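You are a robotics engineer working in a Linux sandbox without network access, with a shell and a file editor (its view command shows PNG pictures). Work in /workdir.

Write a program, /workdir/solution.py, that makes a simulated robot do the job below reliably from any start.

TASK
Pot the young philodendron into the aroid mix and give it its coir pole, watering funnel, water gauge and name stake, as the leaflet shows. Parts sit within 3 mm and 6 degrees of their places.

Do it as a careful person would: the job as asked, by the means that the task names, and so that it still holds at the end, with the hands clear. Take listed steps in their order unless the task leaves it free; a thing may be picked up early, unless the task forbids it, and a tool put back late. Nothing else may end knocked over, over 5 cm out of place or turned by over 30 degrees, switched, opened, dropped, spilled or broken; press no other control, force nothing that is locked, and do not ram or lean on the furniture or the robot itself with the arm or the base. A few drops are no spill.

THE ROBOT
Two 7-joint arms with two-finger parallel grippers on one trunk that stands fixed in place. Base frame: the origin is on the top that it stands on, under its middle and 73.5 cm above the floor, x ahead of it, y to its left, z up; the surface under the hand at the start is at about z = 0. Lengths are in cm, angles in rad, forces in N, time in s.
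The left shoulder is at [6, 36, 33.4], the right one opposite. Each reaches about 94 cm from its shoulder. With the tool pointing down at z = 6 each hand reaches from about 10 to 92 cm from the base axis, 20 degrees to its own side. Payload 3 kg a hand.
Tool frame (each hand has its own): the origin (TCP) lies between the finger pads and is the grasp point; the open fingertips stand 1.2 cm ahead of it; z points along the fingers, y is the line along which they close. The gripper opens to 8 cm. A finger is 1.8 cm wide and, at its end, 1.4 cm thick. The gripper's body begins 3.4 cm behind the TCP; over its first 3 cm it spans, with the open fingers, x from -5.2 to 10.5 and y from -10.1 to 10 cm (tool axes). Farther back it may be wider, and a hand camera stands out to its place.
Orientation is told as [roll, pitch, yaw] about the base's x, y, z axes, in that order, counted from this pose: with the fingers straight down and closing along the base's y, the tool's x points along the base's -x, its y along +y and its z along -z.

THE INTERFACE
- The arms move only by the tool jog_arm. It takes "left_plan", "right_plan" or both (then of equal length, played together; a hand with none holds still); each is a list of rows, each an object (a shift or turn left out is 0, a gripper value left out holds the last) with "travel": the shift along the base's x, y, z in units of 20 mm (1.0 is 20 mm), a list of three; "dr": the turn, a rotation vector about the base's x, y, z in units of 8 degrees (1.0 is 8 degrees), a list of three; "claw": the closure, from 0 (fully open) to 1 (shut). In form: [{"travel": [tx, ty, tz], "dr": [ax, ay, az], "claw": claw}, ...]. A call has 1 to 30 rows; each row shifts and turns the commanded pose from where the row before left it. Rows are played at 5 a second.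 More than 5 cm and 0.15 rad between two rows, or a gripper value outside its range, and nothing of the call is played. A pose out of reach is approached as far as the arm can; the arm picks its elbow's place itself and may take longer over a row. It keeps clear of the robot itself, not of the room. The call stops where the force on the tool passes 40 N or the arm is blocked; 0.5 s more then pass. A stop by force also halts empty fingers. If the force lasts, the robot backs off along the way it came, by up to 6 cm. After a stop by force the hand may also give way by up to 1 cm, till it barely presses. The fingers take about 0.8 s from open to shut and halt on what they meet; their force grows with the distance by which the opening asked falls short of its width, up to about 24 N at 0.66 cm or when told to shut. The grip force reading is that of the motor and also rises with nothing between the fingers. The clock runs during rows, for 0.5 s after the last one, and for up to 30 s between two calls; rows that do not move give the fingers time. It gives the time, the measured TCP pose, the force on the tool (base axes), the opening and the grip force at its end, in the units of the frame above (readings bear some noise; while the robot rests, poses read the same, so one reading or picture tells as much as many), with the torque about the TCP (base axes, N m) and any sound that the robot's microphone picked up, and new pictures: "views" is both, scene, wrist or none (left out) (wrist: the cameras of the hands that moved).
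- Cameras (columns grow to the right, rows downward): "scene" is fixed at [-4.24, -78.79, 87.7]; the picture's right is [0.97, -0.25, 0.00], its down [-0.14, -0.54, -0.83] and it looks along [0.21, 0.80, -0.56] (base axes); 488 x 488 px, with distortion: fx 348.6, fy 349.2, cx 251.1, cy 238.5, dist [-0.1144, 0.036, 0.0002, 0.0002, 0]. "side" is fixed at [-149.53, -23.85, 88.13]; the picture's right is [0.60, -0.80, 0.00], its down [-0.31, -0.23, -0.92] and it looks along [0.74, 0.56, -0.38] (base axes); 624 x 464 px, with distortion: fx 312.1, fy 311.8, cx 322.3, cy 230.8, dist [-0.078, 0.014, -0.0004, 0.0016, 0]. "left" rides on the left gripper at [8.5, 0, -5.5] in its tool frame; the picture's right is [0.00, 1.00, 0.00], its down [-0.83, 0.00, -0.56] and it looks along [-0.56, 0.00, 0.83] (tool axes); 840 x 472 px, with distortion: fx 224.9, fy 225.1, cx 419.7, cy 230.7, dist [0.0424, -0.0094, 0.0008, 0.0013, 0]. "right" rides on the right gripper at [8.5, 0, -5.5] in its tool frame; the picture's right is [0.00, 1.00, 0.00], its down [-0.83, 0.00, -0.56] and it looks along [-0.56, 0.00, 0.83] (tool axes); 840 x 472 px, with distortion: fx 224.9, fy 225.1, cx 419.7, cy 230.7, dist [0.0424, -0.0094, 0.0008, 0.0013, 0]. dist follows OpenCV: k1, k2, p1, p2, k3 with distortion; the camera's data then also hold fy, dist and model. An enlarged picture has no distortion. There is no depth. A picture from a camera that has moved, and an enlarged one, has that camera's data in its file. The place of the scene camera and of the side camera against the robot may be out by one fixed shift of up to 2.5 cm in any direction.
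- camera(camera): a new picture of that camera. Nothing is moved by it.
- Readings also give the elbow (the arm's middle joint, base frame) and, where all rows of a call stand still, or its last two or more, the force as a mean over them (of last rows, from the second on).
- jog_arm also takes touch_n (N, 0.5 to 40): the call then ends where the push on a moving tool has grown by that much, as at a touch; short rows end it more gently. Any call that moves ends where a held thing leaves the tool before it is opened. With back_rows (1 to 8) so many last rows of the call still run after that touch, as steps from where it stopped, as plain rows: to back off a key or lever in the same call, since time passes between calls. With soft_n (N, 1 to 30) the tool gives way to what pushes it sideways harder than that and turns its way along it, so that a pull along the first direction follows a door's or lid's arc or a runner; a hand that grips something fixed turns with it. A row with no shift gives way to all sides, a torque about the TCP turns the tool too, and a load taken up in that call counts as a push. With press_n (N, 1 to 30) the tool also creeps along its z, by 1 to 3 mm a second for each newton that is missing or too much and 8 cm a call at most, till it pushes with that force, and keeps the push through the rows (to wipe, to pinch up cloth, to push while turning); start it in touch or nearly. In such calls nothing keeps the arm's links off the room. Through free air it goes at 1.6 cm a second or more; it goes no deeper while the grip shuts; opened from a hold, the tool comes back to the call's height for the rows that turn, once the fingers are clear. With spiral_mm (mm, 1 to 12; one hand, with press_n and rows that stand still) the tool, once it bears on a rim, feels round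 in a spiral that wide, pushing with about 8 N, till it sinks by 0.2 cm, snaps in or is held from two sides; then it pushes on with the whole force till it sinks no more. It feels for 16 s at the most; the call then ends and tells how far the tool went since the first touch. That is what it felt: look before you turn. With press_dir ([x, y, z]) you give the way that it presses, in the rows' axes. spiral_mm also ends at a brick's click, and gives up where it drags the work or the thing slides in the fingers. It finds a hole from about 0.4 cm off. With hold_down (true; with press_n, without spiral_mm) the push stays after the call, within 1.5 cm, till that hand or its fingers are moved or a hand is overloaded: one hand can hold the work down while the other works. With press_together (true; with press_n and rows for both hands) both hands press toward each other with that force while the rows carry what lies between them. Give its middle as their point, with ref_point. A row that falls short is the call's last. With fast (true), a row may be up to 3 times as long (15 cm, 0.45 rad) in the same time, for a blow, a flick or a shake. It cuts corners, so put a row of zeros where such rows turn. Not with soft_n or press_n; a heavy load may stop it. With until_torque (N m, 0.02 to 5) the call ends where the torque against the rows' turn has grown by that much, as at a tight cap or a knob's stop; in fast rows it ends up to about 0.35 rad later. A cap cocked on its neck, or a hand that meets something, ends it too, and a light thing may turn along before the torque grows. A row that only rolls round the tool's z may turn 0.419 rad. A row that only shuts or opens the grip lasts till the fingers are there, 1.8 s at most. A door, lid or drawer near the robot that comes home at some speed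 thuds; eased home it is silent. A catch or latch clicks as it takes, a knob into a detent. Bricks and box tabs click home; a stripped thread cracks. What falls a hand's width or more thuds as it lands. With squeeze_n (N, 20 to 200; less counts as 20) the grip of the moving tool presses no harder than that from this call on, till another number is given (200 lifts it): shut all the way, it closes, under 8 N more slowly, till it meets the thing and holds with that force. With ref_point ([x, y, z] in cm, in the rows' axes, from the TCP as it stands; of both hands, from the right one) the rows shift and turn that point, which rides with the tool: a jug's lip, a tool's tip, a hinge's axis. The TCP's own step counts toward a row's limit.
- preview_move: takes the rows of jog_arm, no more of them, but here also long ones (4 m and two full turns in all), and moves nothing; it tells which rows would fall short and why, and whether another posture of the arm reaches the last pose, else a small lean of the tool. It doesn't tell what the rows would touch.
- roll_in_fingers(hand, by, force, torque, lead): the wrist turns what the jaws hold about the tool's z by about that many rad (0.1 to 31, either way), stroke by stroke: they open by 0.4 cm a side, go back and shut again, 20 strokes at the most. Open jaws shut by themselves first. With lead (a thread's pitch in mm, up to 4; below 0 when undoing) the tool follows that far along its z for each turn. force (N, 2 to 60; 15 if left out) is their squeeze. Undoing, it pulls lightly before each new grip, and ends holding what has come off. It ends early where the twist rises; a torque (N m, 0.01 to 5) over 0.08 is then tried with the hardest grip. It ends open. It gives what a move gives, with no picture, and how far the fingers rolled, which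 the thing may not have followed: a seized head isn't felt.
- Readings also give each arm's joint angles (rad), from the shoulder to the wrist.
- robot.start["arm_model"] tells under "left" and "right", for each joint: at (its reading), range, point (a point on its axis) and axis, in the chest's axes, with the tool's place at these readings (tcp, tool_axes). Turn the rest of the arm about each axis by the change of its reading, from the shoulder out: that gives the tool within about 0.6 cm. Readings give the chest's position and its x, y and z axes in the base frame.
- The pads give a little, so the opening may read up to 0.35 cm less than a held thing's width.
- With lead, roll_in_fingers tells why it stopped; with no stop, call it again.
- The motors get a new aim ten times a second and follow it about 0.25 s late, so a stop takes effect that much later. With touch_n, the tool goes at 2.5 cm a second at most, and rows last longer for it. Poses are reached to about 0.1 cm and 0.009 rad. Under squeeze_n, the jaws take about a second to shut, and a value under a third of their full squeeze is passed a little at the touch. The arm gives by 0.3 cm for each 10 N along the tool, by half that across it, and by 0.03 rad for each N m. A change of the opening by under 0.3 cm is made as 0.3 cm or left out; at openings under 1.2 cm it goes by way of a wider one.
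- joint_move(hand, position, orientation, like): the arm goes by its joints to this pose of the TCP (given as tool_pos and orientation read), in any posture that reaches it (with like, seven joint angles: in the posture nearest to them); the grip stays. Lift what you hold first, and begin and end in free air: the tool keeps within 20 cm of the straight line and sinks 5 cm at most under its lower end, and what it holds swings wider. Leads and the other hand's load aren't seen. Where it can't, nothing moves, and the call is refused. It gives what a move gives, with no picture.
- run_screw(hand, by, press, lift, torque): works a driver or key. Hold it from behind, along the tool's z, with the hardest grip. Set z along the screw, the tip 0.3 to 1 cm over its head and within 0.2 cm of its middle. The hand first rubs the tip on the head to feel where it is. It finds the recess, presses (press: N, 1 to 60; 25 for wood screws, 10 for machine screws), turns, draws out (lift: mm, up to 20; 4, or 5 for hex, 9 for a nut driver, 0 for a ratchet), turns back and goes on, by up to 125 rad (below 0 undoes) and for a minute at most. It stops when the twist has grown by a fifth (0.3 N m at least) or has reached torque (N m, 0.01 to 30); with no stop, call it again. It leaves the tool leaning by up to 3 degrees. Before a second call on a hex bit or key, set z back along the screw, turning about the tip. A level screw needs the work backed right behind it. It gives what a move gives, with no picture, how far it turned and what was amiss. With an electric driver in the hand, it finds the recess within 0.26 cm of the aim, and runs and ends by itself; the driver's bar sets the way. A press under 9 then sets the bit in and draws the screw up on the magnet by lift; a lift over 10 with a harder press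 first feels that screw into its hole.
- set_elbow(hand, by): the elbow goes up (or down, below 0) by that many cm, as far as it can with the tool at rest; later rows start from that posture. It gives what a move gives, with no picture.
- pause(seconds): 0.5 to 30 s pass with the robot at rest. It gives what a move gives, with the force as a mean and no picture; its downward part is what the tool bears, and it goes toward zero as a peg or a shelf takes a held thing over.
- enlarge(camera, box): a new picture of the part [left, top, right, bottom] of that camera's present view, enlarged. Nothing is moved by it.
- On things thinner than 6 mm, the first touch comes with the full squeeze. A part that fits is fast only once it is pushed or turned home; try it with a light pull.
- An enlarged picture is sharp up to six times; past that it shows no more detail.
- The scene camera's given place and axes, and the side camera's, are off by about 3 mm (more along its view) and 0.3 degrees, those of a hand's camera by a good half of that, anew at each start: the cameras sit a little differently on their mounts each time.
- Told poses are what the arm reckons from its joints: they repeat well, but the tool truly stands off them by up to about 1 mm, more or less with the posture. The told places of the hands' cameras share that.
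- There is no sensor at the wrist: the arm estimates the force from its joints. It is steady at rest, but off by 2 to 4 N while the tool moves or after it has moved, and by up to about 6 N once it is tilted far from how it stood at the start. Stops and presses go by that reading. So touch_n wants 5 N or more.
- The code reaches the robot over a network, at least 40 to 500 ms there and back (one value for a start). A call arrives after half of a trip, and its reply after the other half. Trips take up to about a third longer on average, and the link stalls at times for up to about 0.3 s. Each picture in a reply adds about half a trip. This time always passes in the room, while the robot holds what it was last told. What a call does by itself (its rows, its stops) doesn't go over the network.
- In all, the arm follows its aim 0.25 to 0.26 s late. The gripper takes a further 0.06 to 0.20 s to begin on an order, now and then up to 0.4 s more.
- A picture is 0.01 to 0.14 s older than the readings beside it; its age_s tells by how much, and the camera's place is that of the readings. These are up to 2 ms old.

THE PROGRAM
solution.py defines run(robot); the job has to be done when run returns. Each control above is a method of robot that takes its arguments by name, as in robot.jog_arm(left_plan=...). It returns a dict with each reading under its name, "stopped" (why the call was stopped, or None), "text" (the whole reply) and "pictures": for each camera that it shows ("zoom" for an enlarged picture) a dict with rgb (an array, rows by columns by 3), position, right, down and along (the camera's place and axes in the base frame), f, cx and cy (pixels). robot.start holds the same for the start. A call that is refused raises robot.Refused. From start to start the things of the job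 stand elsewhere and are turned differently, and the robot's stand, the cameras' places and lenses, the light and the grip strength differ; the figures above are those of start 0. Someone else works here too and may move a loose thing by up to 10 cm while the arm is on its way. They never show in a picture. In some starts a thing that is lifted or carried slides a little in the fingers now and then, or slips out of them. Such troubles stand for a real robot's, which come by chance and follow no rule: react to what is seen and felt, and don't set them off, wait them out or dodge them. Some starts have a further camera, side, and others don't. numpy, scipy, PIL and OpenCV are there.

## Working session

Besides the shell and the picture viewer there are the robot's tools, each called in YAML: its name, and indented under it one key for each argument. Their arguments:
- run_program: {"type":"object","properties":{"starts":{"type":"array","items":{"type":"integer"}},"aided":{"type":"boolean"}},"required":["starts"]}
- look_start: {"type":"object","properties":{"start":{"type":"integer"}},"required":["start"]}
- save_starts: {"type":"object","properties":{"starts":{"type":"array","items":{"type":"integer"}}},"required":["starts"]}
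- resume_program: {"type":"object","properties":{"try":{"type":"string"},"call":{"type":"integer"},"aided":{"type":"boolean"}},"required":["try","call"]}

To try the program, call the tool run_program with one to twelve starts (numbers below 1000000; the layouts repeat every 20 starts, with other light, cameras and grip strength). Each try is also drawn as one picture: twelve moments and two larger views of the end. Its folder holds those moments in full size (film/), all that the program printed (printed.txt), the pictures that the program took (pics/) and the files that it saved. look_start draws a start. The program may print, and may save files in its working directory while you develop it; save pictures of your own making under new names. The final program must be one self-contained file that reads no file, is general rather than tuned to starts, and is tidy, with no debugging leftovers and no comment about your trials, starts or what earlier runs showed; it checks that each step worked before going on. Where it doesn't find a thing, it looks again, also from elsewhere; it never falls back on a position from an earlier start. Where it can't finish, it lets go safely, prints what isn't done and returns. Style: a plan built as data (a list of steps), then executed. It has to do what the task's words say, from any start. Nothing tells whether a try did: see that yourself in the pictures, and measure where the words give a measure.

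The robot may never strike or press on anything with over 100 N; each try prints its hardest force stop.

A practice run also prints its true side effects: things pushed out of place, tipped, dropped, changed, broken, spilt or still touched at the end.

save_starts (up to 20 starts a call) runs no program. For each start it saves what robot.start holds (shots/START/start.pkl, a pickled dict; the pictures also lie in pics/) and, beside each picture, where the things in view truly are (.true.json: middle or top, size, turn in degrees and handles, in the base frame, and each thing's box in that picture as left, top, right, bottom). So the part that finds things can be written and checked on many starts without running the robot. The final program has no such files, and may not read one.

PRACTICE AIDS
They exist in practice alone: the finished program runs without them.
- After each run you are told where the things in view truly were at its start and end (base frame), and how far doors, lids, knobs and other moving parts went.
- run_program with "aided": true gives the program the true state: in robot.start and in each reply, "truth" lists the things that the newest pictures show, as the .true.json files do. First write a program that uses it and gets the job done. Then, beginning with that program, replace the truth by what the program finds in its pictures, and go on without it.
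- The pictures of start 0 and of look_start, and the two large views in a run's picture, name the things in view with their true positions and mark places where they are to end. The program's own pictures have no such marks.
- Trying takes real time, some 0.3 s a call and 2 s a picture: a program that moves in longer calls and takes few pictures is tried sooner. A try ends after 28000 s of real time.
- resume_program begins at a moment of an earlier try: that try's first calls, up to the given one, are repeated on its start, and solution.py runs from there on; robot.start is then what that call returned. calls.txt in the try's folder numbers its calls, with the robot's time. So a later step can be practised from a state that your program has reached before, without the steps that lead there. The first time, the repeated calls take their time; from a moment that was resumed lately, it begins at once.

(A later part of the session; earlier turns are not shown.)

```bash
cd /workdir; cat dev/src/4_hand.py dev/src/5_bench.py
```

```text
# ---------------------------------------------------------------- the arms

class Arm:
    """Kinematics of one arm, for judging stances before going there."""

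    LEAST_WRIST_BEND = 0.2

    def __init__(self, model, chest):
        self.rest = np.array(model['at'])
        self.limits = np.array(model['range'])
        self.limits[5, 0] = max(self.limits[5, 0], self.LEAST_WRIST_BEND)
        self.points = moved(chest, np.array(model['point']))
        self.axes = np.array(model['axis']) @ chest[:3, :3].T
        tool = np.eye(4)
        tool[:3, :3] = np.array(model['tool_axes']).T
        tool[:3, 3] = model['tcp']
        self.tool = chest @ tool
        roll_sense = -np.sign(self.axes[6] @ self.tool[:3, 2])
        self.middle_yaw = roll_sense * self.limits[6].mean()

    def stances(self, poses, lean=0.0):
        """The stances of tool poses, each with the yaw that the wrist can take."""
        angles = Rotation.from_matrix((poses @ FINGERS_DOWN)[:, :3, :3]).as_euler('xyz')
        out = poses[:, :3, 3] - self.points[0]
        angles[:, 2] = wrapped(angles[:, 2], np.arctan2(out[:, 1], out[:, 0]) + self.middle_yaw + lean)
        return np.c_[poses[:, :3, 3], angles]

    def stance(self, tool, near):
        """The stance of a tool pose, with the wrist the same way round as in another stance."""
        stance = self.stances(tool[None])[0]
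        stance[5] = wrapped(stance[5], near[5])
        return stance

    def chain(self, joints):
        frame = np.tile(np.eye(4), (len(joints), 1, 1))
        points, axes = [], []
        for point, axis, turn in zip(self.points, self.axes, (joints - self.rest).T):
            points.append(frame[:, :3, :3] @ point + frame[:, :3, 3])
            axes.append(frame[:, :3, :3] @ axis)
            step = np.tile(np.eye(4), (len(joints), 1, 1))
            step[:, :3, :3] = Rotation.from_rotvec(np.outer(turn, axis)).as_matrix()
            step[:, :3, 3] = point - step[:, :3, :3] @ point
            frame = frame @ step
        return np.stack(points, 1), np.stack(axes, 1), frame @ self.tool

    def solve(self, stances):
        """The joints' places at each stance, and the least room left to a joint's limit."""
        first = self.stances(self.tool[None])
        joints = np.tile(self.rest, (len(stances), 1))
        ease = np.array([1, 1, 1, 0, 1, 0, 0]) * 0.3
        for share in np.minimum(1, np.arange(1, 19) / 10):
            goal = tool_poses(first + share * (stances - first))
            points, axes, tool = self.chain(joints)
            turn = Rotation.from_matrix(goal[:, :3, :3] @ tool[:, :3, :3].swapaxes(1, 2)).as_rotvec()
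            error = np.c_[(goal - tool)[:, :3, 3] / 30, turn]
            jacobian = np.concatenate([np.cross(axes, tool[:, None, :3, 3] - points) / 30, axes], 2)
            pull = (self.rest - joints) * ease
            wanted = error - np.einsum('nj,nji->ni', pull, jacobian)
            normal = jacobian.swapaxes(1, 2) @ jacobian + 1e-3 * np.eye(6)
            joints = joints + pull + (jacobian @ np.linalg.solve(normal, wanted[..., None]))[..., 0]
        room = np.minimum(joints - self.limits[:, 0], self.limits[:, 1] - joints).min(1)
        return points, np.where(np.linalg.norm(error, axis=1) < 0.02, room, -1.0)


def hand_boxes(opening):
    """The gripper as boxes in the tool's frame: fingers first."""
    boxes = []
    for side in (-1, 1):
        for inner, outer, back, front in ((0, 1.4, -0.5, 1.2), (0.9, 3.0, -3.4, -0.5)):
            low, high = sorted(side * (opening / 2 + y) for y in (inner, outer))
            boxes.append(((-0.9, low, back), (0.9, high, front)))
    return boxes + [((-2.1, -10.2, -10.3), (2.1, 10.2, -3.4)), ((-5.2, -1.6, -8.3), (-2.1, 1.6, -4.4)),
                    ((6.8, -1.6, -7.8), (10.5, 1.6, -3.8)), ((2.1, -1.2, -12.0), (8.5, 1.2, -7.8)),
                    ((-3.0, -9.5, -14.0), (3.0, 9.5, -12.0))]


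class Hand:
    """One gripper with its arm and its camera."""

    PAD_FACE = np.array([(0.84, 0, 1.09), (0.84, 0.946, 1.09), (0.84, 0.946, -0.42), (0.84, 0, -0.42)])
    SQUEEZE = 20
    FARTHEST_ACROSS = 42

    def __init__(self, robot, side):
        self.robot, self.side = robot, side
        self.reading = robot.start
        chest = np.eye(4)
        chest[:3, :3] = np.array(robot.start['chest axes']).T
        chest[:3, 3] = robot.start['chest position']
        self.arm = Arm(robot.start['arm_model'][side], chest)
        self.yaw = self.arm.stances(self.arm.tool[None])[0, 5]
        self.outward = 1 if side == 'left' else -1
        self.wide = robot.start['pictures'].get(side) or robot.camera(camera=side)['pictures'][side]
        self.mount = inverse(self.tool) @ camera_pose(self.wide)
        self.correction = np.eye(4)
        self.calibrated = False
        self.board_colour = None
        self.load = self.as_taken = None
        self.out_of_reach = []

    @property
    def stance(self):
        stance = np.r_[self.reading[self.side + '_tool_pos'], self.reading[self.side + '_orientation']]
        stance[5] = wrapped(stance[5], self.yaw)
        return stance

    @property
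    def tool(self):
        return tool_poses(self.stance)[0]

    @property
    def lens(self):
        return self.mount @ self.correction

    @property
    def width(self):
        return self.reading[self.side + '_gripper_width']

    @property
    def is_empty(self):
        return self.width < 0.2

    def balls(self, stances, opening):
        """Centres and radii of balls that cover hand and forearm, and the room in the joints and to the other hand."""
        tools = tool_poses(stances)
        skin = np.concatenate([lattice(low, high, 1.7) for low, high in hand_boxes(opening)])
        flange = np.array([(0, 0, z) for z in (-16.0, -19.0, -22.0)])
        joints, room = self.arm.solve(stances)
        links = [tools[:, :3, 3] - 20.7 * tools[:, :3, 2], joints[:, 5], joints[:, 3]]
        wrist = [links[0] + t * (links[1] - links[0]) for t in (0.5, 1)]
        forearm = [links[1] + t * (links[2] - links[1]) for t in np.linspace(0.1, 1, 8)]
        centres = np.concatenate([moved(tools, np.r_[skin, flange]), np.stack(wrist + forearm, 1)], 1)
        radii = np.r_[np.where(skin[:, 2] < -3, 0.1, 0), np.full(3, 5.2), np.full(10, 7.0)]
        across = (radii - self.outward * centres[..., 1]).max(1)
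        for stance in self.out_of_reach:
            room[(np.abs(stances - stance) < (5, 5, 99, 0.4, 0.4, 0.4)).all(1)] = -1
        return centres, radii, np.minimum(room, (self.FARTHEST_ACROSS - across) / 20)

    def jog(self, rows, **options):
        self.reading = self.robot.jog_arm(**{self.side + '_plan': rows}, **options)
        return self.reading['stopped']

    def glide(self, goal, pace=None, **options):
        """A straight move that starts and ends softly; gives the reason if it was stopped."""
        pace = pace or (2.2 if self.load else 3.2)
        start = self.stance
        change = goal - start
        count = max(np.linalg.norm(change[:3]) / pace, np.abs(change[3:]).sum() / 0.11)
        shares = np.minimum(1.0, 0.4 * np.arange(1, math.ceil(count) + 3))
        shares = np.cumsum(np.r_[0, np.minimum(shares, shares[::-1])]) if count > 1 else np.arange(2)
        path = start + np.outer(shares / shares[-1], change)
        tools = tool_poses(path)
        turns = Rotation.from_matrix(tools[1:, :3, :3] @ tools[:-1, :3, :3].swapaxes(1, 2)).as_rotvec()
        rows = [{'travel': (shift / 2).tolist(), 'dr': (turn / (8 * DEG)).tolist()}
                for shift, turn in zip(np.diff(path[:, :3], axis=0), turns)]
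        for first in range(0, len(rows), 30):
            stopped = self.jog(rows[first:first + 30], **options)
            self.yaw = path[min(first + 15, len(rows)), 5]
            self.yaw = self.stance[5]
            if stopped:
                return stopped
        if gulf(goal, self.stance) > 0.8:
            self.out_of_reach.append(goal)
            return 'it fell short of its goal'
        return None

    def move(self, goal, pace=None, **options):
        """A straight move that has to arrive."""
        stopped = gulf(goal, self.stance) > 0.03 and self.glide(goal, pace, **options)
        if stopped:
            raise Trouble(f'the {self.side} hand was stopped: {stopped}')

    def settle(self):
        self.reading = self.robot.pause(seconds=0.5)

    def open(self, width):
        if abs(self.width - width) > 0.2:
            self.jog([{'claw': float(np.clip(1 - width / 8, 0, 1))}] * 2)

    def grip(self, thing, grasp):
        """Shuts the fingers on a thing, which they bring to their middle."""
        at = inverse(self.tool) @ thing.at
        self.jog([{'claw': 1.0}] * 4, squeeze_n=self.SQUEEZE)
        at[1, 3] -= moved(at, np.array([grasp.grip.point]))[0, 1]
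        self.as_taken = pose(yaw=-grasp.grip.twist * DEG) @ at
        self.load = Thing(thing.shape, self.as_taken)
        self.check_load()

    def release(self, opening):
        self.open(opening)
        self.load = None

    def loads(self):
        return [Thing(self.load.shape, self.tool @ self.load.at)] if self.load else []

    def check_load(self):
        if self.is_empty:
            self.load = None
            raise Trouble('the fingers are empty')

    def see_load(self):
        """Looks how the load now sits between the fingers, and gives how far it has slid down."""
        view = self.look(self.loads()[0].points)
        support, at = locate_held(view, self.load.shape, self.load.at)
        if support > 0.3:
            self.load.at = at if apart(at, self.as_taken) > self.load.shape.blur else self.as_taken
        return Thing(self.load.shape, self.tool @ self.as_taken).middle[2] - self.loads()[0].middle[2]

    def frame(self, points):
        """The box in the camera's picture that takes in some points given in the tool's axes."""
        seen = moved(inverse(self.lens), points)
        flat = seen[:, :2] / np.maximum(seen[:, 2:], 0.5)
        out = np.minimum((flat ** 2).sum(1, keepdims=True), 5)
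        k1, k2 = self.wide.get('dist', (0, 0))[:2]
        size = np.array(self.wide['rgb'].shape[1::-1])
        pixels = flat * (1 + k1 * out + k2 * out ** 2) * self.wide['f'] + (self.wide['cx'], self.wide['cy'])
        low, high = np.clip(pixels.min(0), 0, size) - 10, np.clip(pixels.max(0), 0, size) + 10
        half = np.maximum((high - low) / 2, (70, 40))
        half = np.minimum(np.maximum(half, half[::-1] * (1.3, 0.56)), size * (0.36, 0.5))
        middle = np.clip((low + high) / 2, half, size - half)
        return [int(value) for value in (*(middle - half), *(middle + half))]

    def look(self, points):
        """A picture, taken at rest and enlarged on some points."""
        self.settle()
        box = self.frame(moved(inverse(self.tool), points))
        return View(self.robot.enlarge(camera=self.side, box=box)['pictures']['zoom'], self)

    def calibrate(self):
        """Finds how the camera truly sits by the edges of the finger pads."""
        self.open(6.0)
        face = self.PAD_FACE + (0, self.width / 2, 0)
        pads = Shape('pads', [Piece('pad', face * (1, side, 1), None) for side in (-1, 1)])
        view = self.look(moved(self.tool, pads.points * 1.1))
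        view.hidden[:] = 0
        for side in (-1, 1):
            bumps = lattice((0.8, -0.4, -1), (0.9, 0.4, 1.6), 9) + (0, side * self.width / 2, 0)
            fill(view.hidden, view.pixels(moved(inverse(self.mount), bumps)), 1)
        fit = fit_edges([view], pads, lambda values, _: inverse(self.mount @ nudge(values)),
                        np.zeros(6), [0.17] * 3 + [0.003] * 3, reach=0.6, rounds=7)
        if fit.support > 0.6:
            self.correction, self.calibrated = nudge(fit.values), True


# ---------------------------------------------------------------- keeping clear

Grasp = namedtuple('Grasp', 'cost grip hold pick place')
HOVER = 6.0


def holds(thing, grip, floor):
    """A grip's tool poses in the thing's axes, by pitch and heading, and the cost of each.

    They are raised as far as the fingertips need to stay off the floor.
    """
    liked, least, most = grip.pitches
    pitches = np.arange(least, most + 1, 5)
    poses = np.array([[pose(*grip.point, 0, pitch * DEG, yaw * DEG) @ FINGERS_DOWN @ pose(z=-grip.ahead)
                       for yaw in grip.headings] for pitch in pitches])
    for row in poses:
        steepest = min(thing.at @ row, key=lambda tool: tool[2, 2])
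        tips = moved(steepest, np.array([(-0.9, 0, 1.2), (0.9, 0, 1.2)]))
        row[:] = row @ pose(*steepest[2, :3] * max(0, floor + 0.05 - tips[:, 2].min()))
    cost = np.zeros(poses.shape[:2]) + np.abs(pitches - liked)[:, None] / 8
    points = moved(inverse(poses), thing.shape.skin()[::2])
    for opening, back in [(grip.width + 0.3, 0)] + [(grip.opening, back) for back in (0, 1.5, 3, 4.5)]:
        for low, high in hand_boxes(opening):
            cost[((points + (0, 0, back) > low) & (points + (0, 0, back) < high)).all(-1).any(-1)] = np.inf
    return poses, cost


class Bench:
    """What stands where, and which ways are free."""

    EASEL_FOOT = 17.8
    EASEL_SLOPE = 60 * DEG
    EASEL_HEIGHT = 27.0

    def __init__(self):
        self.board = None
        self.fitted = {}
        self.loose = []

    @property
    def planter(self):
        return self.fitted['planter']

    @property
    def level(self):
        return self.board.at[2, 3]

    def on_board(self, point, margin=0.0):
        return (np.abs(moved(inverse(self.board.at), point[None])[0, :2]) < BOARD.points[-1, :2] - margin).all()

    def floor(self, point):
        return self.level - BOARD_THICKNESS * (not self.on_board(point))

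    def things(self):
        return [*self.fitted.values(), *self.loose]

    def shift(self, thing, at):
        """Gives a thing a new pose; what is seated on it goes along."""
        change, thing.at = at @ inverse(thing.at), at
        for other in self.things():
            if other.seat and other.seat.base is thing:
                self.shift(other, change @ other.at)

    def remove(self, thing):
        self.loose = [other for other in self.loose if other is not thing]
        self.fitted = {name: other for name, other in self.fitted.items() if other is not thing}

    def on_top(self, at):
        """A pose on the board or the table, as a seat."""
        return Seat(self.board, inverse(self.board.at) @ at, 0.0)

    def stops(self, thing):
        """Seats where a thing can be put down to be taken another way: upright ones first."""
        shape = thing.shape
        spots = moved(self.board.at, np.mgrid[-36:37:3, -7:3:3, :1].reshape(3, -1).T)
        others = np.concatenate([other.columns() for other in self.things() if other is not thing])
        room = (np.linalg.norm(spots[:, None, :2] - others[:, :2], axis=2) - others[:, 3]).min(1)
        merit = np.minimum(room, 12) - 0.08 * np.linalg.norm(spots - thing.middle, axis=1)
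        places = []
        for _ in range(3):
            places.append(spots[merit.argmax()])
            merit[np.linalg.norm(spots - places[-1], axis=1) < 9] = -np.inf
        turns = () if shape is STAKE else (0,) if shape.is_round else (0, 60, -60, 120, -120, 180)
        ways = [pose(yaw=heading(self.planter.at) + turn * DEG) for turn in turns]
        ways += [pose(yaw=turn * DEG) @ thing.at for turn in (90, -90, 45, -45, 135, -135, 180) if thing.fallen]
        seats = [Seat(holder, IN_HOLDER @ pose(yaw=turn), HOLDER_DEPTH) for holder in self.loose for turn in (0, math.pi)
                 if holder.shape is HOLDER and shape is STAKE and thing.fallen]
        return seats + [self.on_top(grounded(shape, pose(*(place - Thing(shape, at).middle)) @ at, self.level))
                        for at in ways for place in places]

    def clearance(self, centres, radii, skip=None):
        """For each row of balls, the least gap to the things and to the leaflet's easel behind the board."""
        if not self.board:
            return (centres[..., 2] - radii).min(1) - self.EASEL_HEIGHT
        ahead = centres[..., 0] - self.board.at[0, 3] - self.EASEL_FOOT
        slope = centres[..., 2] * math.cos(self.EASEL_SLOPE) - ahead * math.sin(self.EASEL_SLOPE)
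        gaps = (np.maximum(slope, centres[..., 2] - self.EASEL_HEIGHT) - radii).min(1)
        x, y, z = np.moveaxis(centres.astype(np.float32), -1, 0)
        radii = radii.astype(np.float32)
        for thing in self.things():
            if thing is not skip:
                for cx, cy, top, radius in thing.columns().astype(np.float32):
                    out, up = np.hypot(x - cx, y - cy) - radius, z - top
                    gap = np.hypot(np.maximum(out, 0), np.maximum(up, 0)) - radii
                    gaps = np.minimum(gaps, gap.min(1))
        return gaps

    def strain(self, hand, stances, opening, skip=None):
        """How tight each stance is: 0 with room all round, infinite where it can't be taken."""
        centres, radii, room = hand.balls(stances, opening)
        gap = self.clearance(centres, radii, skip)
        low = (centres[..., 2] - radii).min(1) - [self.floor(stance[:3]) for stance in stances]
        tight = np.maximum(0, 3 - gap) ** 2 + 20 * np.maximum(0, 0.9 - gap) ** 2 + 100 * np.maximum(0, 0.25 - room) ** 2
        return np.where((gap > 0.1) & (low > 0.03) & (room > 0.03), tight, np.inf)

    def judge(self, hand, tools, cost, opening, skip):
        """The stance for each tool pose, by the better way round for the wrist, and its strain."""
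        poses = tools.reshape(-1, 4, 4)
        slant = np.abs(poses[:, 2, 1])
        worthwhile = (-poses[:, 2, 2] > math.cos(76 * DEG)) & (slant < 0.5) & np.isfinite(cost.ravel())
        poses = np.where(worthwhile[:, None, None], poses, FINGERS_DOWN)
        stances = hand.arm.stances(poses)
        strains = np.full(len(poses), np.inf)
        for lean in (0, 35 * DEG, -35 * DEG):
            other = hand.arm.stances(poses, lean)
            rows = np.flatnonzero(worthwhile & ((np.abs(other[:, 5] - stances[:, 5]) > 1) | (lean == 0)))
            if len(rows):
                strain = self.strain(hand, other[rows], opening, skip)
                better = rows[strain < strains[rows]]
                stances[better], strains[rows] = other[better], np.minimum(strain, strains[rows])
        return stances.reshape(*cost.shape, 6), (strains + 12 * slant).reshape(cost.shape)

    def grasp(self, hand, thing, seat):
        """The best way to take a thing that also lets the hand put it on a seat, or None."""
        options = []
        for rank, grip in enumerate(thing.shape.rescues if thing.fallen else thing.shape.grips):
            poses, cost = holds(thing, grip, self.floor(thing.middle))
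            picks, at_pick = self.judge(hand, thing.at @ poses, cost, grip.opening, thing)
            usable = np.isfinite(at_pick).any(1, keepdims=True) & np.isfinite(cost)
            places, at_place = self.judge(hand, seat.at @ poses, np.where(usable, 0, np.inf), grip.release, thing)
            swing = np.abs(picks[:, :, None, 5] - places[:, None, :, 5])
            total = (cost + at_pick)[:, :, None] + (at_place + 0.1 * np.abs(places[..., 5]))[:, None] + 0.3 * swing
            if not thing.shape.is_round:
                total += np.where(np.eye(len(grip.headings)), 0, np.inf)
            for p, i, j in np.argwhere(np.isfinite(total)):
                options.append(Grasp(total[p, i, j] + 6 * rank, grip, poses[p, i], picks[p, i], places[p, j]))
        blocked = set()
        for grasp in sorted(options, key=lambda option: option.cost):
            ends = [(grasp.pick, grasp.grip.opening), (grasp.place, grasp.grip.release)]
            if not any(stance.tobytes() in blocked for stance, _ in ends):
                shut = {stance.tobytes() for stance, opening in ends if not self.passable(hand, stance, opening, thing)}
                if not shut:
                    return grasp
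                blocked |= shut
        return None

    def passable(self, hand, stance, opening, skip):
        """Whether the hand can come to a stance along its fingers, and rise from it."""
        hover = backed(stance, HOVER)
        way = np.array([(stance + hover) / 2, hover, raised(stance, 6), raised(hover, 3)])
        return np.isfinite(self.strain(hand, way, opening, skip)).all()

    def route(self, hand, goal):
        """Stances that lead up, across and down to a goal, no higher and no farther round than need be."""
        start = hand.stance
        between = (start + goal) / 2
        out = np.r_[between[:2] - hand.arm.points[0, :2], 0, 0, 0, 0]
        out /= np.linalg.norm(out)
        upright = between * (1, 1, 1, 0, 0, 1)
        best, most = None, -np.inf
        for via in (between, upright, between + 8 * out, upright + 8 * out, upright + 16 * out, upright - 8 * out):
            across = np.r_[np.linspace(start, via, 13), np.linspace(via, goal, 13)[1:]]
            across[:, 2] = max(start[2], goal[2])
            across[:, 2] += self.headroom(hand, across)
            room = hand.balls(across, hand.width)[2]
            room = (room - np.minimum(0, np.linspace(room[0], room[-1], len(room)))).min()
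            if room > most + 0.02:
                best, most = [across[0], across[12], across[-1], goal], room
                if via is between:
                    del best[1]
            if most > 0.04:
                break
        return best

    def headroom(self, hand, stances):
        """How much higher a row of stances has to be to pass over everything, with the hand's load."""
        centres, radii, _ = hand.balls(stances, hand.width)
        if hand.load:
            carried = moved(tool_poses(stances) @ hand.load.at, hand.load.shape.points[::3])
            centres, radii = np.concatenate([centres, carried], 1), np.r_[radii, np.full(carried.shape[1], 0.7)]
        last, wanted = len(stances) - 1, None
        for extra in np.arange(0, 40, 1.5):
            gaps = self.clearance(centres + (0, 0, extra), radii)
            if self.board:
                gaps = np.minimum(gaps, (centres[..., 2] + extra - radii).min(1) - self.level)
            if wanted is None:
                wanted = np.clip(np.interp(range(last + 1), (0, 3, last - 3, last), (gaps[0], 2.5, 2.5, gaps[-1])), 1, 2.5)
            if (gaps > wanted - 0.01).all():
                break
        return extra
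```

```bash
cd /workdir; cat dev/src/6_scout.py dev/src/7_job.py
```

```text
# ---------------------------------------------------------------- finding the things

SURE_NEAR, SURE_AFAR = 0.17, 0.235
LOOSE_SHAPES = (PLANT, POLE, FUNNEL, REST, HOLDER, GAUGE)


def doubt(shift=0.4, height=0.03, lean=0.0, turn=0.1):
    """How far a pose may be out, along and about the base's axes."""
    return shift, shift, height, lean, lean, turn


def usual_doubt(thing):
    if thing.shape is PLANTER or thing.shape is HOLDER:
        return doubt(turn=0.03)
    if thing.is_sunk:
        return doubt(0.15, turn=0.05)
    return doubt(height=0.2, lean=0.1) if thing.fallen and thing.shape.is_soft else doubt()


def confirm(view, shape, at, spread):
    """Refines a pose and gives it with a measure of how sure it is that the shape is there."""
    support, at = locate([view], shape, at, spread)
    return support * math.sqrt(max(0, view.match(shape, at, 0.1)[0])), at


class Scout:
    """Takes the hands about, one at a time, and keeps the bench's record true by their cameras.

    Places are for the left hand and mirrored for the right; stations are counted from the planter.
    """

    PARKED = (38, 56, 38)
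    OVERVIEWS = ((46, 8, 36), (54, 24, 40), (36, 24, 40))
    SEARCH_STATIONS = ((13, 23, 30), (0, 33, 30), (22, 12, 38), (-6, 16, 38))
    REVIEW_STATIONS = ((5, 20, 44), (14, 16, 44), (0, 28, 40))

    def __init__(self, robot):
        self.hands = [Hand(robot, side) for side in ('left', 'right')]
        self.bench = Bench()
        self.stations = deque(self.SEARCH_STATIONS)

    def park(self, hand):
        goal = np.r_[np.multiply(self.PARKED, (1, hand.outward, 1)), 0, 0, 0]
        if gulf(goal, hand.stance) > 1:
            for stance in self.bench.route(hand, goal):
                hand.move(stance)

    def travel(self, hand, goal):
        for other in self.hands:
            if other is not hand:
                self.park(other)
        for stance in self.bench.route(hand, goal):
            hand.move(stance)

    def look_down(self, hand, place, area):
        """A picture of an area from a place, with the camera looking straight down."""
        stance = np.r_[place, 0, math.acos(hand.mount[2, 2]), 0]
        while self.bench.board and self.bench.strain(hand, stance[None], 8)[0] > 0.5 and stance[2] < 50:
            stance = raised(stance, 3)
        self.travel(hand, stance)
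        if not hand.calibrated:
            hand.calibrate()
        hand.open(8)
        view = hand.look(area)
        if hand.board_colour is None:
            hand.board_colour = view.board_colour()
        return view if hand.board_colour is not None else None

    def overviews(self, hands):
        """Pictures of the whole bench."""
        for x, y, z in self.OVERVIEWS:
            for hand in hands:
                view = self.look_down(hand, (x, y * hand.outward, z), lattice((10, -70, 0), (70, 70, 0), 99))
                if view:
                    yield view

    def round_trip(self, stations, hands, area):
        """Pictures from stations round the planter; area(hand) gives the points to take in."""
        for ahead, aside, height in stations:
            for hand in hands:
                x, y = self.bench.planter.at[:2, 3]
                view = self.look_down(hand, (x + ahead, y + aside * hand.outward, height), area(hand))
                if view:
                    yield view

    def find_planter(self):
        bench = self.bench
        for view in self.overviews(self.hands):
            for spot in view.spots(*PLANTER.mark, BOARD_THICKNESS)[:4]:
                at = search(view, PLANTER, spot, BOARD_THICKNESS)[1]
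                sure, at = confirm(view, PLANTER, at, doubt())
                if sure > SURE_NEAR:
                    bench.shift(bench.fitted.setdefault('planter', Thing(PLANTER, at)), at)
                    if not bench.board:
                        at = view.match(BOARD, at, 6.0)[1]
                        bench.board = Thing(BOARD, locate([view], BOARD, at, doubt(1.0, 0, turn=0.25), 1.5)[1])
                    self.take_stock(view)
                    return
        raise Hopeless('the planter was not found')

    def spot(self, view, shape, fallen=False):
        """The things of a shape that a picture shows on the bench, standing or fallen."""
        bench, found = self.bench, []
        for spot in view.spots(*shape.mark, bench.level)[:8]:
            point = view.ray(spot, bench.level + 2)
            if not bench.on_board(point, -14 if shape.grips else 1) or not view.shows(point[None]):
                continue
            score, at = search(view, shape, spot, bench.level, fallen)
            if not bench.on_board(Thing(shape, at).middle):
                score, at = search(view, shape, spot, bench.level - BOARD_THICKNESS, fallen)
            if score > 0.16:
                sure, at = confirm(view, shape, at, usual_doubt(Thing(shape, at)))
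                if sure > SURE_AFAR + 0.04 * fallen:
                    found.append(Thing(shape, at))
                    view = view.cover(found[-1:])
        return found

    def take_stock(self, view, wanted=None):
        """Brings the list of loose things up to date, and gives those of the wanted shape that show."""
        def missing(shape, things):
            there = sum(thing.shape is shape for thing in [*things, *bench.fitted.values()])
            return there < max(1, sum(step.shape is shape for step in PLAN))

        bench, seen = self.bench, []
        view = view.cover([Thing(PLANTER_TOP, bench.planter.at)] + [part for part in bench.fitted.values() if part.seat])
        for shape in LOOSE_SHAPES:
            seen += self.spot(view.cover(seen), shape) if missing(shape, seen) else []
        for holder in [thing for thing in seen if thing.shape is HOLDER and missing(STAKE, seen)]:
            if holder.at[:3, 0] @ bench.board.at[:3, 0] < 0:
                holder.at = holder.at @ pose(yaw=math.pi)
            seat = Seat(holder, IN_HOLDER, HOLDER_DEPTH)
            stake = Thing(STAKE, seat.at, seat)
            if confirm(view, stake.showing, stake.at, doubt(0.15, lean=0.05, turn=0.05))[0] > SURE_AFAR:
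                seen.append(stake)
        if wanted and missing(wanted, seen):
            seen += self.spot(view.cover(seen), wanted, fallen=True)
        view = view.cover(seen)
        hidden = [old for old in bench.loose if view.shows(old.points) < 0.7 or not old.shape.grips]
        bench.loose = list(seen)
        for old in hidden:
            if missing(old.shape, bench.loose) and all(apart(old.at, new.at) > 3 for new in seen if new.shape is old.shape):
                bench.loose.append(old)
        return [thing for thing in seen if thing.shape is wanted]

    def find(self, shape):
        """Loose things of a shape, freshly seen; it looks first on the side where one last was."""
        def own_side(hand):
            return lattice((-18, -2, 0), (25, 48, 0), 99) * (1, hand.outward, 1) + middle * (1, 1, 0)

        middle = self.bench.planter.middle
        last = [thing.middle[1] - middle[1] for thing in self.bench.loose if thing.shape is shape]
        hands = sorted(self.hands, key=lambda hand: -hand.outward * np.mean(last) if last else abs(hand.stance[1]))
        for view in self.round_trip(self.stations, hands, own_side):
            found = self.take_stock(view, shape)
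            if found:
                return found
        raise Hopeless(f'no {shape.name} was found')

    def recognise(self, view, thing, spread=None):
        """Corrects a thing's pose by a picture, and tells whether it is there."""
        shape, eye = thing.showing, view.camera[:3, 3]
        others = [other for other in self.bench.things() if other.is_sunk and other is not thing]
        view = view.cover([other for other in others if other.hides(thing, eye)] + view.hand.loads())
        guesses = [thing.seat.at, thing.at] if thing.is_sunk else [thing.at, view.match(shape, thing.at, 1.2)[1]]
        guesses += [thing.at @ pose(yaw=turn) for turn in (-0.1, 0.1, -0.2, 0.2) if thing.shape is PLANT]
        sure, at = 0.0, thing.at
        for guess in guesses:
            trial = confirm(view, shape, guess, spread or usual_doubt(thing))
            sure, at = trial if trial[0] > sure + 0.02 else (sure, at)
        if sure > SURE_NEAR:
            self.bench.shift(thing, at)
        return sure > SURE_NEAR

    def sight(self, hand, thing, spread=None):
        """Looks at a thing from where the hand is; at the holder first, if it stands in that."""
        holders = [thing.seat.base] if thing.is_sunk and thing.seat.base.shape is HOLDER else []
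        view = hand.look(np.concatenate([moved(each.at, each.showing.points) for each in (thing, *holders)]))
        for holder in holders:
            self.recognise(view, holder)
        return self.recognise(view, thing, spread)

    def review(self, parts):
        """Looks from all sides till some parts have been seen on their seats, and forgets those that aren't.

        A part that bears another one counts as seen with it.
        """
        def area(_):
            return np.concatenate([thing.points for thing in self.bench.fitted.values()])

        for view in self.round_trip(self.REVIEW_STATIONS, sorted(self.hands, key=lambda h: abs(h.stance[1])), area):
            if not self.recognise(view, self.bench.planter):
                self.find_planter()
                continue
            for part in parts[::-1]:
                if part in parts and self.recognise(view, part, doubt(0.2, 0.05, 0.01, 0.05)):
                    while part in parts:
                        parts.remove(part)
                        part = part.seat.base
            if not parts:
                return
        for part in parts:
            self.bench.remove(part)


# ---------------------------------------------------------------- doing the steps

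# A move: the thing, the hand that takes it, the grasp, and the seat that it is put on.
Move = namedtuple('Move', 'thing hand grasp seat')


class Job:
    """Carries out the steps of the plan and checks each of them."""

    TRIES = 8
    OVER = 3.2
    MOST_SLIDE = 1.4

    def __init__(self, robot):
        self.scout = Scout(robot)
        self.bench = self.scout.bench
        self.way_back = None

    def is_done(self, step):
        return step.part in self.bench.fitted and self.bench.fitted[step.part].misfit() < 1

    def do(self, step):
        for _ in range(self.TRIES):
            if self.is_done(step):
                return
            if step.base not in self.bench.fitted:
                raise Hopeless(f'the {step.base} is not in its place')
            seat = Seat(self.bench.fitted[step.base], step.offset, step.depth)
            try:
                things = [self.bench.fitted[step.part]] if step.part in self.bench.fitted else self.scout.find(step.shape)
                self.carry(self.choose(things, seat), step.part)
            except Trouble as trouble:
                print(f'{step.part}: {trouble}')
                self.recover(step, seat)
        if not self.is_done(step):
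            raise Hopeless(f'the {step.part} could not be fitted')

    def recover(self, step, seat):
        """After a failed try: frees the hands and, if it happened at the planter, looks how that stands."""
        near = any(math.dist(hand.stance[:2], seat.at[:2, 3]) < 9 for hand in self.scout.hands)
        self.let_go()
        self.scout.stations.rotate(-1)
        if near:
            self.scout.review([self.bench.fitted.setdefault(step.part, Thing(step.shape, seat.at, seat))])

    def choose(self, things, seat):
        """The next move: straight to the seat if a thing stands ready for that, else to a stop on the board."""
        ways = [([thing for thing in things if not thing.fallen], seat)]
        ways += [([thing], stop) for thing in things for stop in self.bench.stops(thing)]
        for things, seat in ways:
            move = self.best_move(things, seat)
            if move:
                return move
        raise Trouble('no hand can take it there')

    def best_move(self, things, seat):
        middle = self.bench.planter.at[1, 3]
        options = [(0.1 * apart(thing.at, seat.at) + 8 * (hand.outward * (thing.middle[1] - middle) < 0), thing, hand)
                   for thing in things for hand in self.scout.hands]
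        best, least = None, np.inf
        for bother, thing, hand in sorted(options, key=lambda option: option[0]):
            grasp = bother + 2 < least and self.bench.grasp(hand, thing, seat)
            if grasp and bother + grasp.cost < least:
                best, least = Move(thing, hand, grasp, seat), bother + grasp.cost
        return best

    def carry(self, move, name):
        thing, hand, grasp, seat = move
        self.take(hand, thing, grasp)
        self.put(hand, seat, grasp.place)
        part = Thing(thing.shape, hand.tool @ hand.load.at, seat)
        hand.release(grasp.grip.release)
        hand.move(backed(hand.stance, HOVER), 1.0)
        if seat.base not in self.bench.fitted.values():
            self.bench.loose.append(part)
            return
        self.bench.fitted[name] = part
        if not self.scout.sight(hand, part, doubt(0.3, 0.1, 0.03, 0.075)):
            raise Trouble('it does not show in its place')
        if self.bench.fitted[name].misfit() < 1 and part.shape.is_round:
            part.at = seat.at

    def take(self, hand, thing, grasp):
        """Comes to a thing along the fingers, looking on the way, grips it and lifts it."""
        if hand.board_colour is None and not any(self.scout.overviews([hand])):
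            raise Trouble(f'the {hand.side} camera does not show the board')
        self.scout.travel(hand, backed(grasp.pick, HOVER))
        hand.open(grasp.grip.opening)
        for back in (HOVER / 2, 0) if thing.fallen else (HOVER / 2, 0, 0):
            if not self.scout.sight(hand, thing):
                raise Trouble('it is no longer where it was')
            pick = hand.arm.stance(thing.at @ grasp.hold, grasp.pick)
            if gulf(pick, grasp.pick) > 1.5:
                raise Trouble('it has been moved')
            if hand.glide(backed(pick, back), 1.0, touch_n=8) and gulf(pick, hand.stance) > 0.4:
                raise Trouble('something is in the way of the fingers')
        if thing not in self.bench.fitted.values():
            self.way_back = thing.seat or self.bench.on_top(thing.at), pick, grasp.grip.release
        self.bench.remove(thing)
        hand.grip(thing, grasp)
        hand.move(raised(hand.stance, 3.5), 1.0)
        hand.check_load()
        if hand.see_load() > self.MOST_SLIDE:
            raise Trouble('it has slid to the fingertips')

    def put(self, hand, seat, near):
        """Carries the load over a seat, looks at both and lowers it home; near is about the stance for that."""
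        def home():
            goal = seat.at
            if hand.load.shape.is_round:
                goal = goal @ pose(yaw=heading(inverse(goal) @ tool_poses(near)[0] @ hand.load.at))
            return hand.arm.stance(goal @ inverse(hand.load.at), near)

        spots = np.mgrid[-0.6:0.61:0.03, -0.6:0.61:0.03].reshape(2, -1).T
        chance = (1 + (spots ** 2).sum(1) / 0.15 ** 2) ** -2
        aside = 3.5 * (seat.base.shape is POLE) * np.array([math.cos(near[5]), math.sin(near[5]), 0, 0, 0, 0])
        for _ in range(4):
            self.scout.travel(hand, raised(home(), seat.depth + self.OVER) + aside)
            hand.check_load()
            if seat.depth and not self.scout.sight(hand, seat.base):
                raise Trouble(f'the {seat.base.shape.name} is not where it was')
            hand.see_load()
            hand.move(raised(home(), seat.depth + self.OVER), 1.0)
            for _ in range(8):
                gap = self.lower(hand, home() + np.r_[spots[chance.argmax()], 0, 0, 0, 0], seat.depth)
                if gap < max(0.7, 0.4 * seat.depth):
                    return
                if abs(gap - seat.depth) > 0.6:
                    break
                missed = (hand.loads()[0].at - seat.at)[:2, 3]
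                chance *= 1 - 0.85 * np.exp(-0.5 * ((spots - missed) ** 2).sum(1) / 0.1 ** 2)
            hand.move(raised(hand.stance, self.OVER), 0.8)
        raise Trouble('it does not go home')

    @staticmethod
    def lower(hand, home, depth):
        """Lowers the load till it bears, and gives how far that is short of home."""
        hand.move(raised(home, depth + 0.6), 1.0)
        hand.settle()
        hand.move(raised(home, depth + 0.6))
        hand.glide(raised(hand.stance, -depth - 1.3), 0.18, touch_n=6)
        gap = hand.stance[2] - home[2]
        if gap > 0.25 and abs(gap - depth) > 0.35:
            hand.glide(raised(hand.stance, -gap - 0.4), 0.15, touch_n=9)
        hand.check_load()
        return hand.stance[2] - home[2]

    def let_go(self):
        """Puts a load back where it came from, or else down on what is under it, and draws the hand back."""
        for hand in self.scout.hands:
            hand.settle()
            if hand.load and not hand.is_empty:
                seat, near, opening = self.way_back
                try:
                    if gulf(hand.stance, raised(near, 2)) < 2:
                        hand.glide(near, 0.25, touch_n=6)
                    else:
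                        self.put(hand, seat, near)
                except Trouble:
                    hand.glide(raised(hand.stance, -hand.stance[2]), 0.4, touch_n=6)
                self.bench.loose += hand.loads()
                hand.release(opening)
            hand.load = None
            if self.bench.board and self.bench.strain(hand, hand.stance[None], hand.width)[0] > 0:
                hand.glide(backed(hand.stance, HOVER), 1.0, touch_n=12)

    def execute(self, plan):
        self.scout.find_planter()
        for step in plan:
            self.do(step)
        self.scout.review([self.bench.fitted[step.part] for step in plan])
        for step in plan:
            self.do(step)

    def withdraw(self):
        self.let_go()
        for hand in self.scout.hands:
            self.scout.park(hand)


def run(robot):
    job = Job(robot)
    for stage in (lambda: job.execute(PLAN), job.withdraw):
        try:
            stage()
        except (Hopeless, Trouble, robot.Refused) as reason:
            print(f'Stopped: {reason}.')
    undone = [step.part for step in PLAN if not job.is_done(step)]
    print(f'Not fitted: {", ".join(undone)}.' if undone else 'All parts are in their places.')
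```

```bash
cd /workdir; cat dev/src/x_spy.py dev/src/x_cfg.py dev/src/x_drop.py dev/build.sh dev/L; cat dev/d2.py; ls dev runs | head -100
```

```text
# ================================================================ DEV ONLY
import pickle, time, traceback
NAMES = {'planter': ('planter', (0, 0, 5.5)), 'philodendron': ('philodendron', (-0.33, -1.83, 7.6)),
         'water gauge': ('gauge', (0, 0, 3.9)), 'name stake': ('stake', (0, 0, 3.55)),
         'pole section': ('pole', (0, 0, 4.5)), 'funnel': ('funnel', (0, 0, 2.4)), 'board': ('board', (0, 0, 0.9))}
LOG = open('log.txt', 'w')
def log(*a):
    print('[%d p%d]' % (SPY.calls, SPY.n), *a, file=LOG, flush=True)
np.set_printoptions(precision=2, suppress=True, linewidth=200)


class Spy:
    def __init__(self, robot):
        self.robot = robot; self.start = robot.start; self.Refused = robot.Refused
        self.truth = list(robot.start.get('truth', [])); self.tag = ''; self.n = 0; self.last = robot.start; self.calls = 0
        self.hands = {}
    def __getattr__(self, name):
        def call(**kw):
            out = getattr(self.robot, name)(**kw)
            self.calls += 1
            side = 'left' if 'left_plan' in kw or kw.get('hand') == 'left' else 'right'
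            if name in ('jog_arm', 'joint_move'):
                log(name[:3], side[0], len(kw.get(side + '_plan', [])), np.array(out[side + '_tool_pos']), (np.array(out[side + '_orientation']) / DEG).round(1), 'w', out[side + '_gripper_width'], 'F', out[side + '_force'], (out.get('stopped') or '')[:75])
            for line in out['text'].split('\n'):
                if line.startswith('heard'): log('   >>', line[:150])
            if 'left_tool_pos' in out: self.last = out
            if out.get('pictures'):
                self.truth = out.get('truth', [])
                for c, pic in out['pictures'].items():
                    self.n += 1
                    f = 'd%03d_%s' % (self.n, self.tag)
                    cv2.imwrite(f + '.png', pic['rgb'][..., ::-1])
                    meta = {k: v for k, v in pic.items() if k != 'rgb'}
                    h = self.hands.get(kw.get('camera'))
                    pickle.dump(dict(meta=meta, truth=self.truth, side=kw.get('camera'), box=kw.get('box'),
                                     hand=h and dict(mount=h.mount, correction=h.correction, board_colour=h.board_colour, load=h.load and (h.load.shape.name, h.load.at)),
                                     bench=self.bench.board and [(t.shape.name, t.at, t.seat and t.seat.depth, t in self.bench.fitted.values()) for t in self.bench.things() + [self.bench.board] if t],
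                                     reading={k: v for k, v in self.last.items() if k not in ('pictures', 'truth', 'arm_model')}), open(f + '.pkl', 'wb'))
            return out
        return call
    def error(self, shape, at):
        if shape.name not in NAMES or not self.truth: return ''
        key, c = NAMES[shape.name]
        centre = moved(at, np.array([c]))[0]
        found = [t for t in self.truth if key in t['name']]
        if not found: return 'no truth'
        t = min(found, key=lambda t: np.linalg.norm(centre - t['centre']))
        return 'err %s tilt %.1f/%s' % (centre - t['centre'], tilt(at) / DEG, t['tilt']) + ('' if shape.is_round else ' yaw %.1f/%s' % (heading(at) / DEG, t['yaw']))


def wrap(owner, name, before=None, after=None):
    old = getattr(owner, name) if not isinstance(owner, dict) else owner[name]
    def new(*a, **k):
        if before: before(*a, **k)
        t0 = time.process_time()
        out = old(*a, **k)
        if after: after(out, time.process_time() - t0, *a, **k)
        return out
    if isinstance(owner, dict): owner[name] = new
    else: setattr(owner, name, new)


def tag(text): SPY.tag = text
def short(shape): return NAMES.get(shape.name, (shape.name.split()[-1],))[0]
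wrap(Scout, '__init__', after=lambda o, t, s, r: (SPY.hands.update({h.side: h for h in s.hands}), setattr(SPY, 'bench', s.bench)))
wrap(Scout, 'look_down', before=lambda s, h, *a: tag('survey_' + h.side))
wrap(Hand, 'calibrate', before=lambda h: tag('pads_' + h.side), after=lambda o, t, h: (tag('survey_' + h.side), log('calibrated', h.calibrated, h.correction[:3, 3])))
wrap(Scout, 'find_planter', after=lambda o, t, s: log('planter', SPY.error(PLANTER, s.bench.planter.at), 'board', SPY.error(BOARD, s.bench.board.at)))
wrap(Scout, 'take_stock', after=lambda o, t, s, *a: log('stock %.1fs' % t, *['\n      %s %s %s' % (short(x.shape), x.middle, SPY.error(x.shape, x.at)) for x in s.bench.loose]))
wrap(Scout, 'sight', before=lambda s, h, th, *a, **k: tag(('base_' if h.load else 'sight_') + short(th.shape)))
wrap(Scout, 'recognise', after=lambda o, t, s, v, th, *a, **k: log('SIGHT', short(th.shape), o, th.at[:3, 3], SPY.error(th.shape, th.at), 'misfit %.2f' % th.misfit() if th.seat else ''))
wrap(Scout, 'review', before=lambda s, p: log('REVIEW', len(p)))
wrap(globals(), 'confirm', after=lambda o, t, v, sh, *a, **k: log('    confirm', sh.name, '%.2f' % o[0], o[1][:3, 3], 'tilt %.0f' % (tilt(o[1]) / DEG)))
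wrap(globals(), 'locate_held', after=lambda o, t, v, sh, at, *a, **k: log('    held fit %.2f' % o[0], 'foot', (o[1] - at)[:3, 3], 'swing %.1f' % (tilt(inverse(at) @ o[1]) / DEG), 'before', SPY.error(sh, v.hand.tool @ at)))
wrap(Hand, 'see_load', before=lambda h, *a, **k: tag('held_' + short(h.load.shape)), after=lambda o, t, h, *a, **k: h.load and log('HELD slid %.2f' % o, SPY.error(h.load.shape, h.tool @ h.load.at)))
wrap(Job, 'lower', after=lambda o, t, h, home, d: log('LOWER', short(h.load.shape), 'gap %.2f' % o, (h.stance - home)[:2]))
Job.lower = staticmethod(Job.lower)
wrap(Bench, 'grasp', after=lambda o, t, b, h, th, seat, *a, **k: log('GRASP %.1fs' % t, h.side, short(th.shape), o and ((th.shape.grips + th.shape.rescues).index(o.grip), o.pick[:3], (o.pick[3:] / DEG).round(), o.place[:3], (o.place[3:] / DEG).round())))
_print = print
def print(*a, **k):
    if 'file' not in k: log('PRINT', *a); a = ('[%d p%d]' % (SPY.calls, SPY.n),) + a
    _print(*a, **k)
_run = run
def run(robot):
    global SPY
    SPY = Spy(robot)
    try: _run(SPY)
    finally: print('t', SPY.last['time'], 'cpu %.0f' % time.process_time())

DROP_PARTS = ['philodendron', 'water gauge', 'name stake', 'second pole section', 'funnel']
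SKIP = []
SEED = 'a'


# ---- practice drops (dev only)
import random
DROP = DROP_PARTS.copy()
_glide, _carry, _do = Hand.glide, Job.carry, Job.do
def carry(self, move, name):
    global CURRENT
    CURRENT = name
    return _carry(self, move, name)
def glide(self, goal, pace=None, **options):
    start = self.stance
    if self.load and CURRENT in DROP and np.linalg.norm((goal - start)[:2]) > 6:
        DROP.remove(CURRENT)
        rnd = random.Random(repr(SPY.start['left_tool_pos']) + CURRENT + SEED)
        way = goal - start
        n = np.linalg.norm(way[:2]); centre = SPY.bench.planter.at[:2, 3]
        far = [t for t in np.linspace(0.05, 1, 20) if np.linalg.norm((start + t * way)[:2] - centre) > 13] or [0.05]
        t = rnd.choice(far)
        _glide(self, start + way * max(0.0, t - 4 / n), pace)
        step = (way[:3] / n * 1.0).tolist()
        self.jog([{'travel': step}, {'travel': step, 'claw': max(0, 1 - (self.width + 1.2) / 8)}, {'travel': step}, {'travel': step}, {'travel': step}])
        self.jog([{'claw': 1.0}] * 2)
        print('DEV dropped', CURRENT, self.stance[:3])
        return 'the held thing left the tool'
    return _glide(self, goal, pace, **options)
def do(self, step):
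    if step.part in SKIP: return
    try: _do(self, step)
    except Hopeless as e: print('HOPELESS', step.part, e); self.let_go(); SKIP.append(step.part)
Hand.glide, Job.carry, Job.do = glide, carry, do
_review = Scout.review
def execute(self, plan):
    self.scout.find_planter()
    for step in plan: self.do(step)
Job.execute = execute
#!/bin/bash
cd /workdir/dev/src
if [ "$1" = final ]; then cat [1-9]_*.py > /workdir/solution.py; else cat [1-9]_*.py x_spy.py "$@" > /workdir/solution.py; fi
python -m py_compile /workdir/solution.py && wc -l /workdir/solution.py
#!/bin/bash
# L run from to [width]
awk -F'[][ ]' -v a=$2 -v b=$3 '$2>=a && $2<=b' /workdir/runs/$1/log.txt | grep -v "confirm" | cut -c1-${4:-170}
import pickle, glob, sys, os, time, numpy as np
for f in sorted(glob.glob('/workdir/dev/src/[1-9]_*.py')): exec(compile(open(f).read(),f,'exec'))
np.set_printoptions(precision=2,suppress=True,linewidth=200)
NAMES = {'planter': ('planter', (0, 0, 5.5)), 'philodendron': ('philodendron', (-0.33, -1.83, 7.6)),
         'water gauge': ('gauge', (0, 0, 3.9)), 'name stake': ('stake', (0, 0, 3.55)),
         'pole section': ('pole', (0, 0, 4.5)), 'funnel': ('funnel', (0, 0, 2.4))}
SH={s.name:s for s in (PLANTER,PLANT,GAUGE,STAKE,POLE,FUNNEL,HOLDER,REST,BOARD)}
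class H:
    lens=property(lambda h: h.mount@h.correction)
def load(f):
    f=f[:-4]; d=pickle.load(open(f+'.pkl','rb')); pic=dict(d['meta']); pic['rgb']=cv2.imread(f+'.png')[...,::-1]
    side=d['side']; r=d['reading']; h=H(); h.__dict__.update(d['hand']); h.side=side
    h.width=r[side+'_gripper_width']; h.tool=tool_poses(np.r_[r[side+'_tool_pos'],r[side+'_orientation']])[0]
    v=View(pic,h); v.truth=d['truth']; v.name='/'.join(f.split('/')[-2:]); v.d=d
    return v
def bench_of(v):
    b=Bench(); L=v.d['bench']
    b.fitted['planter']=Thing(PLANTER,L[0][1]); b.board=Thing(BOARD,L[-1][1])
    for n,at,depth,fit in L[1:-1]:
        t=Thing(SH[n],at,Seat(b.planter,np.eye(4),depth) if depth else None); b.fitted.update({len(b.fitted):t}) if fit else b.loose.append(t)
    return b
def err(v,shape,at):
    key,c=NAMES[shape.name]; centre=moved(at,np.array([c]))[0]
    found=[t for t in v.truth if key in t['name']]
    if not found: return np.full(3,np.nan),None
    t=min(found,key=lambda t:np.linalg.norm(centre-t['centre'])); return centre-t['centre'],t
def files(pat, runs='*'): return sorted(glob.glob(f'/workdir/runs/{runs}/d[0-9]*_{pat}.pkl'))
def overlay(v, things, gain=None):
    im=v.rgb[...,::-1]*(gain or 110/max(20,v.rgb.mean())); im=np.clip(im,0,255).astype(np.uint8).copy()
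    im[v.hidden>0]=im[v.hidden>0]*0.6+(60,0,0)
    for shape,at in things:
        pts,px,n,_=v.contour(shape,inverse(v.camera)@at)
        for p in px: cv2.circle(im,tuple(np.round(p*16).astype(int)),14,(0,255,255),-1,cv2.LINE_AA,4)
    cv2.putText(im,v.name,(3,14),0,0.5,(255,255,0),1)
    return im
def sheet(ims, cols=2, scale=1.0, out='/workdir/view/a.png'):
    ims=[cv2.resize(i,None,fx=scale,fy=scale,interpolation=cv2.INTER_AREA) for i in ims]
    h=max(i.shape[0] for i in ims); w=max(i.shape[1] for i in ims); M=np.zeros(((len(ims)+cols-1)//cols*h,cols*w,3),np.uint8)
    for k,i in enumerate(ims): M[k//cols*h:k//cols*h+i.shape[0],k%cols*w:k%cols*w+i.shape[1]]=i
    cv2.imwrite(out,M)
dev:
L
base.py
build.sh
cal.pkl
cal_old.pkl
col.pkl
d2.py
data.py
ed.py
fake.py
geo.py
joint.py
layouts.pkl
m0.npy
mont.py
src
t_blocks.py
t_cal.py
t_col.py
t_col2.py
t_det.py
t_f.py
t_hand.py
t_hand2.py
t_hand3.py
t_held.py
t_ik.py
t_joint1.py
t_joint2.py
t_pad.py
t_par.py
t_parts.py
t_ph.py
t_place.py
t_plan.py
t_s2.py
t_self.py
t_sight.py
t_stakeface.py
t_stem.py
t_stk.py
t_stk2.py
t_sure.py
t_surv.py
t_tmp.py

runs:
003_start0
004_start0
005_start0
006_start18
007_start15
008_start15
009_start15
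010_start6
011_start4
012_start0
012_start5
013_start16
014_start16
014_start3
015_start1
015_start2
015_start3
015_start4
015_start6
015_start7
016_start2
017_start2
018_start2
019_start0
019_start1
019_start3
019_start4
019_start5
019_start6
020_start0
020_start10
020_start3
020_start7
020_start8
020_start9
021_start0
021_start10
021_start3
021_start7
021_start8
021_start9
022_start10
022_start11
022_start12
022_start3
022_start7
022_start9
```

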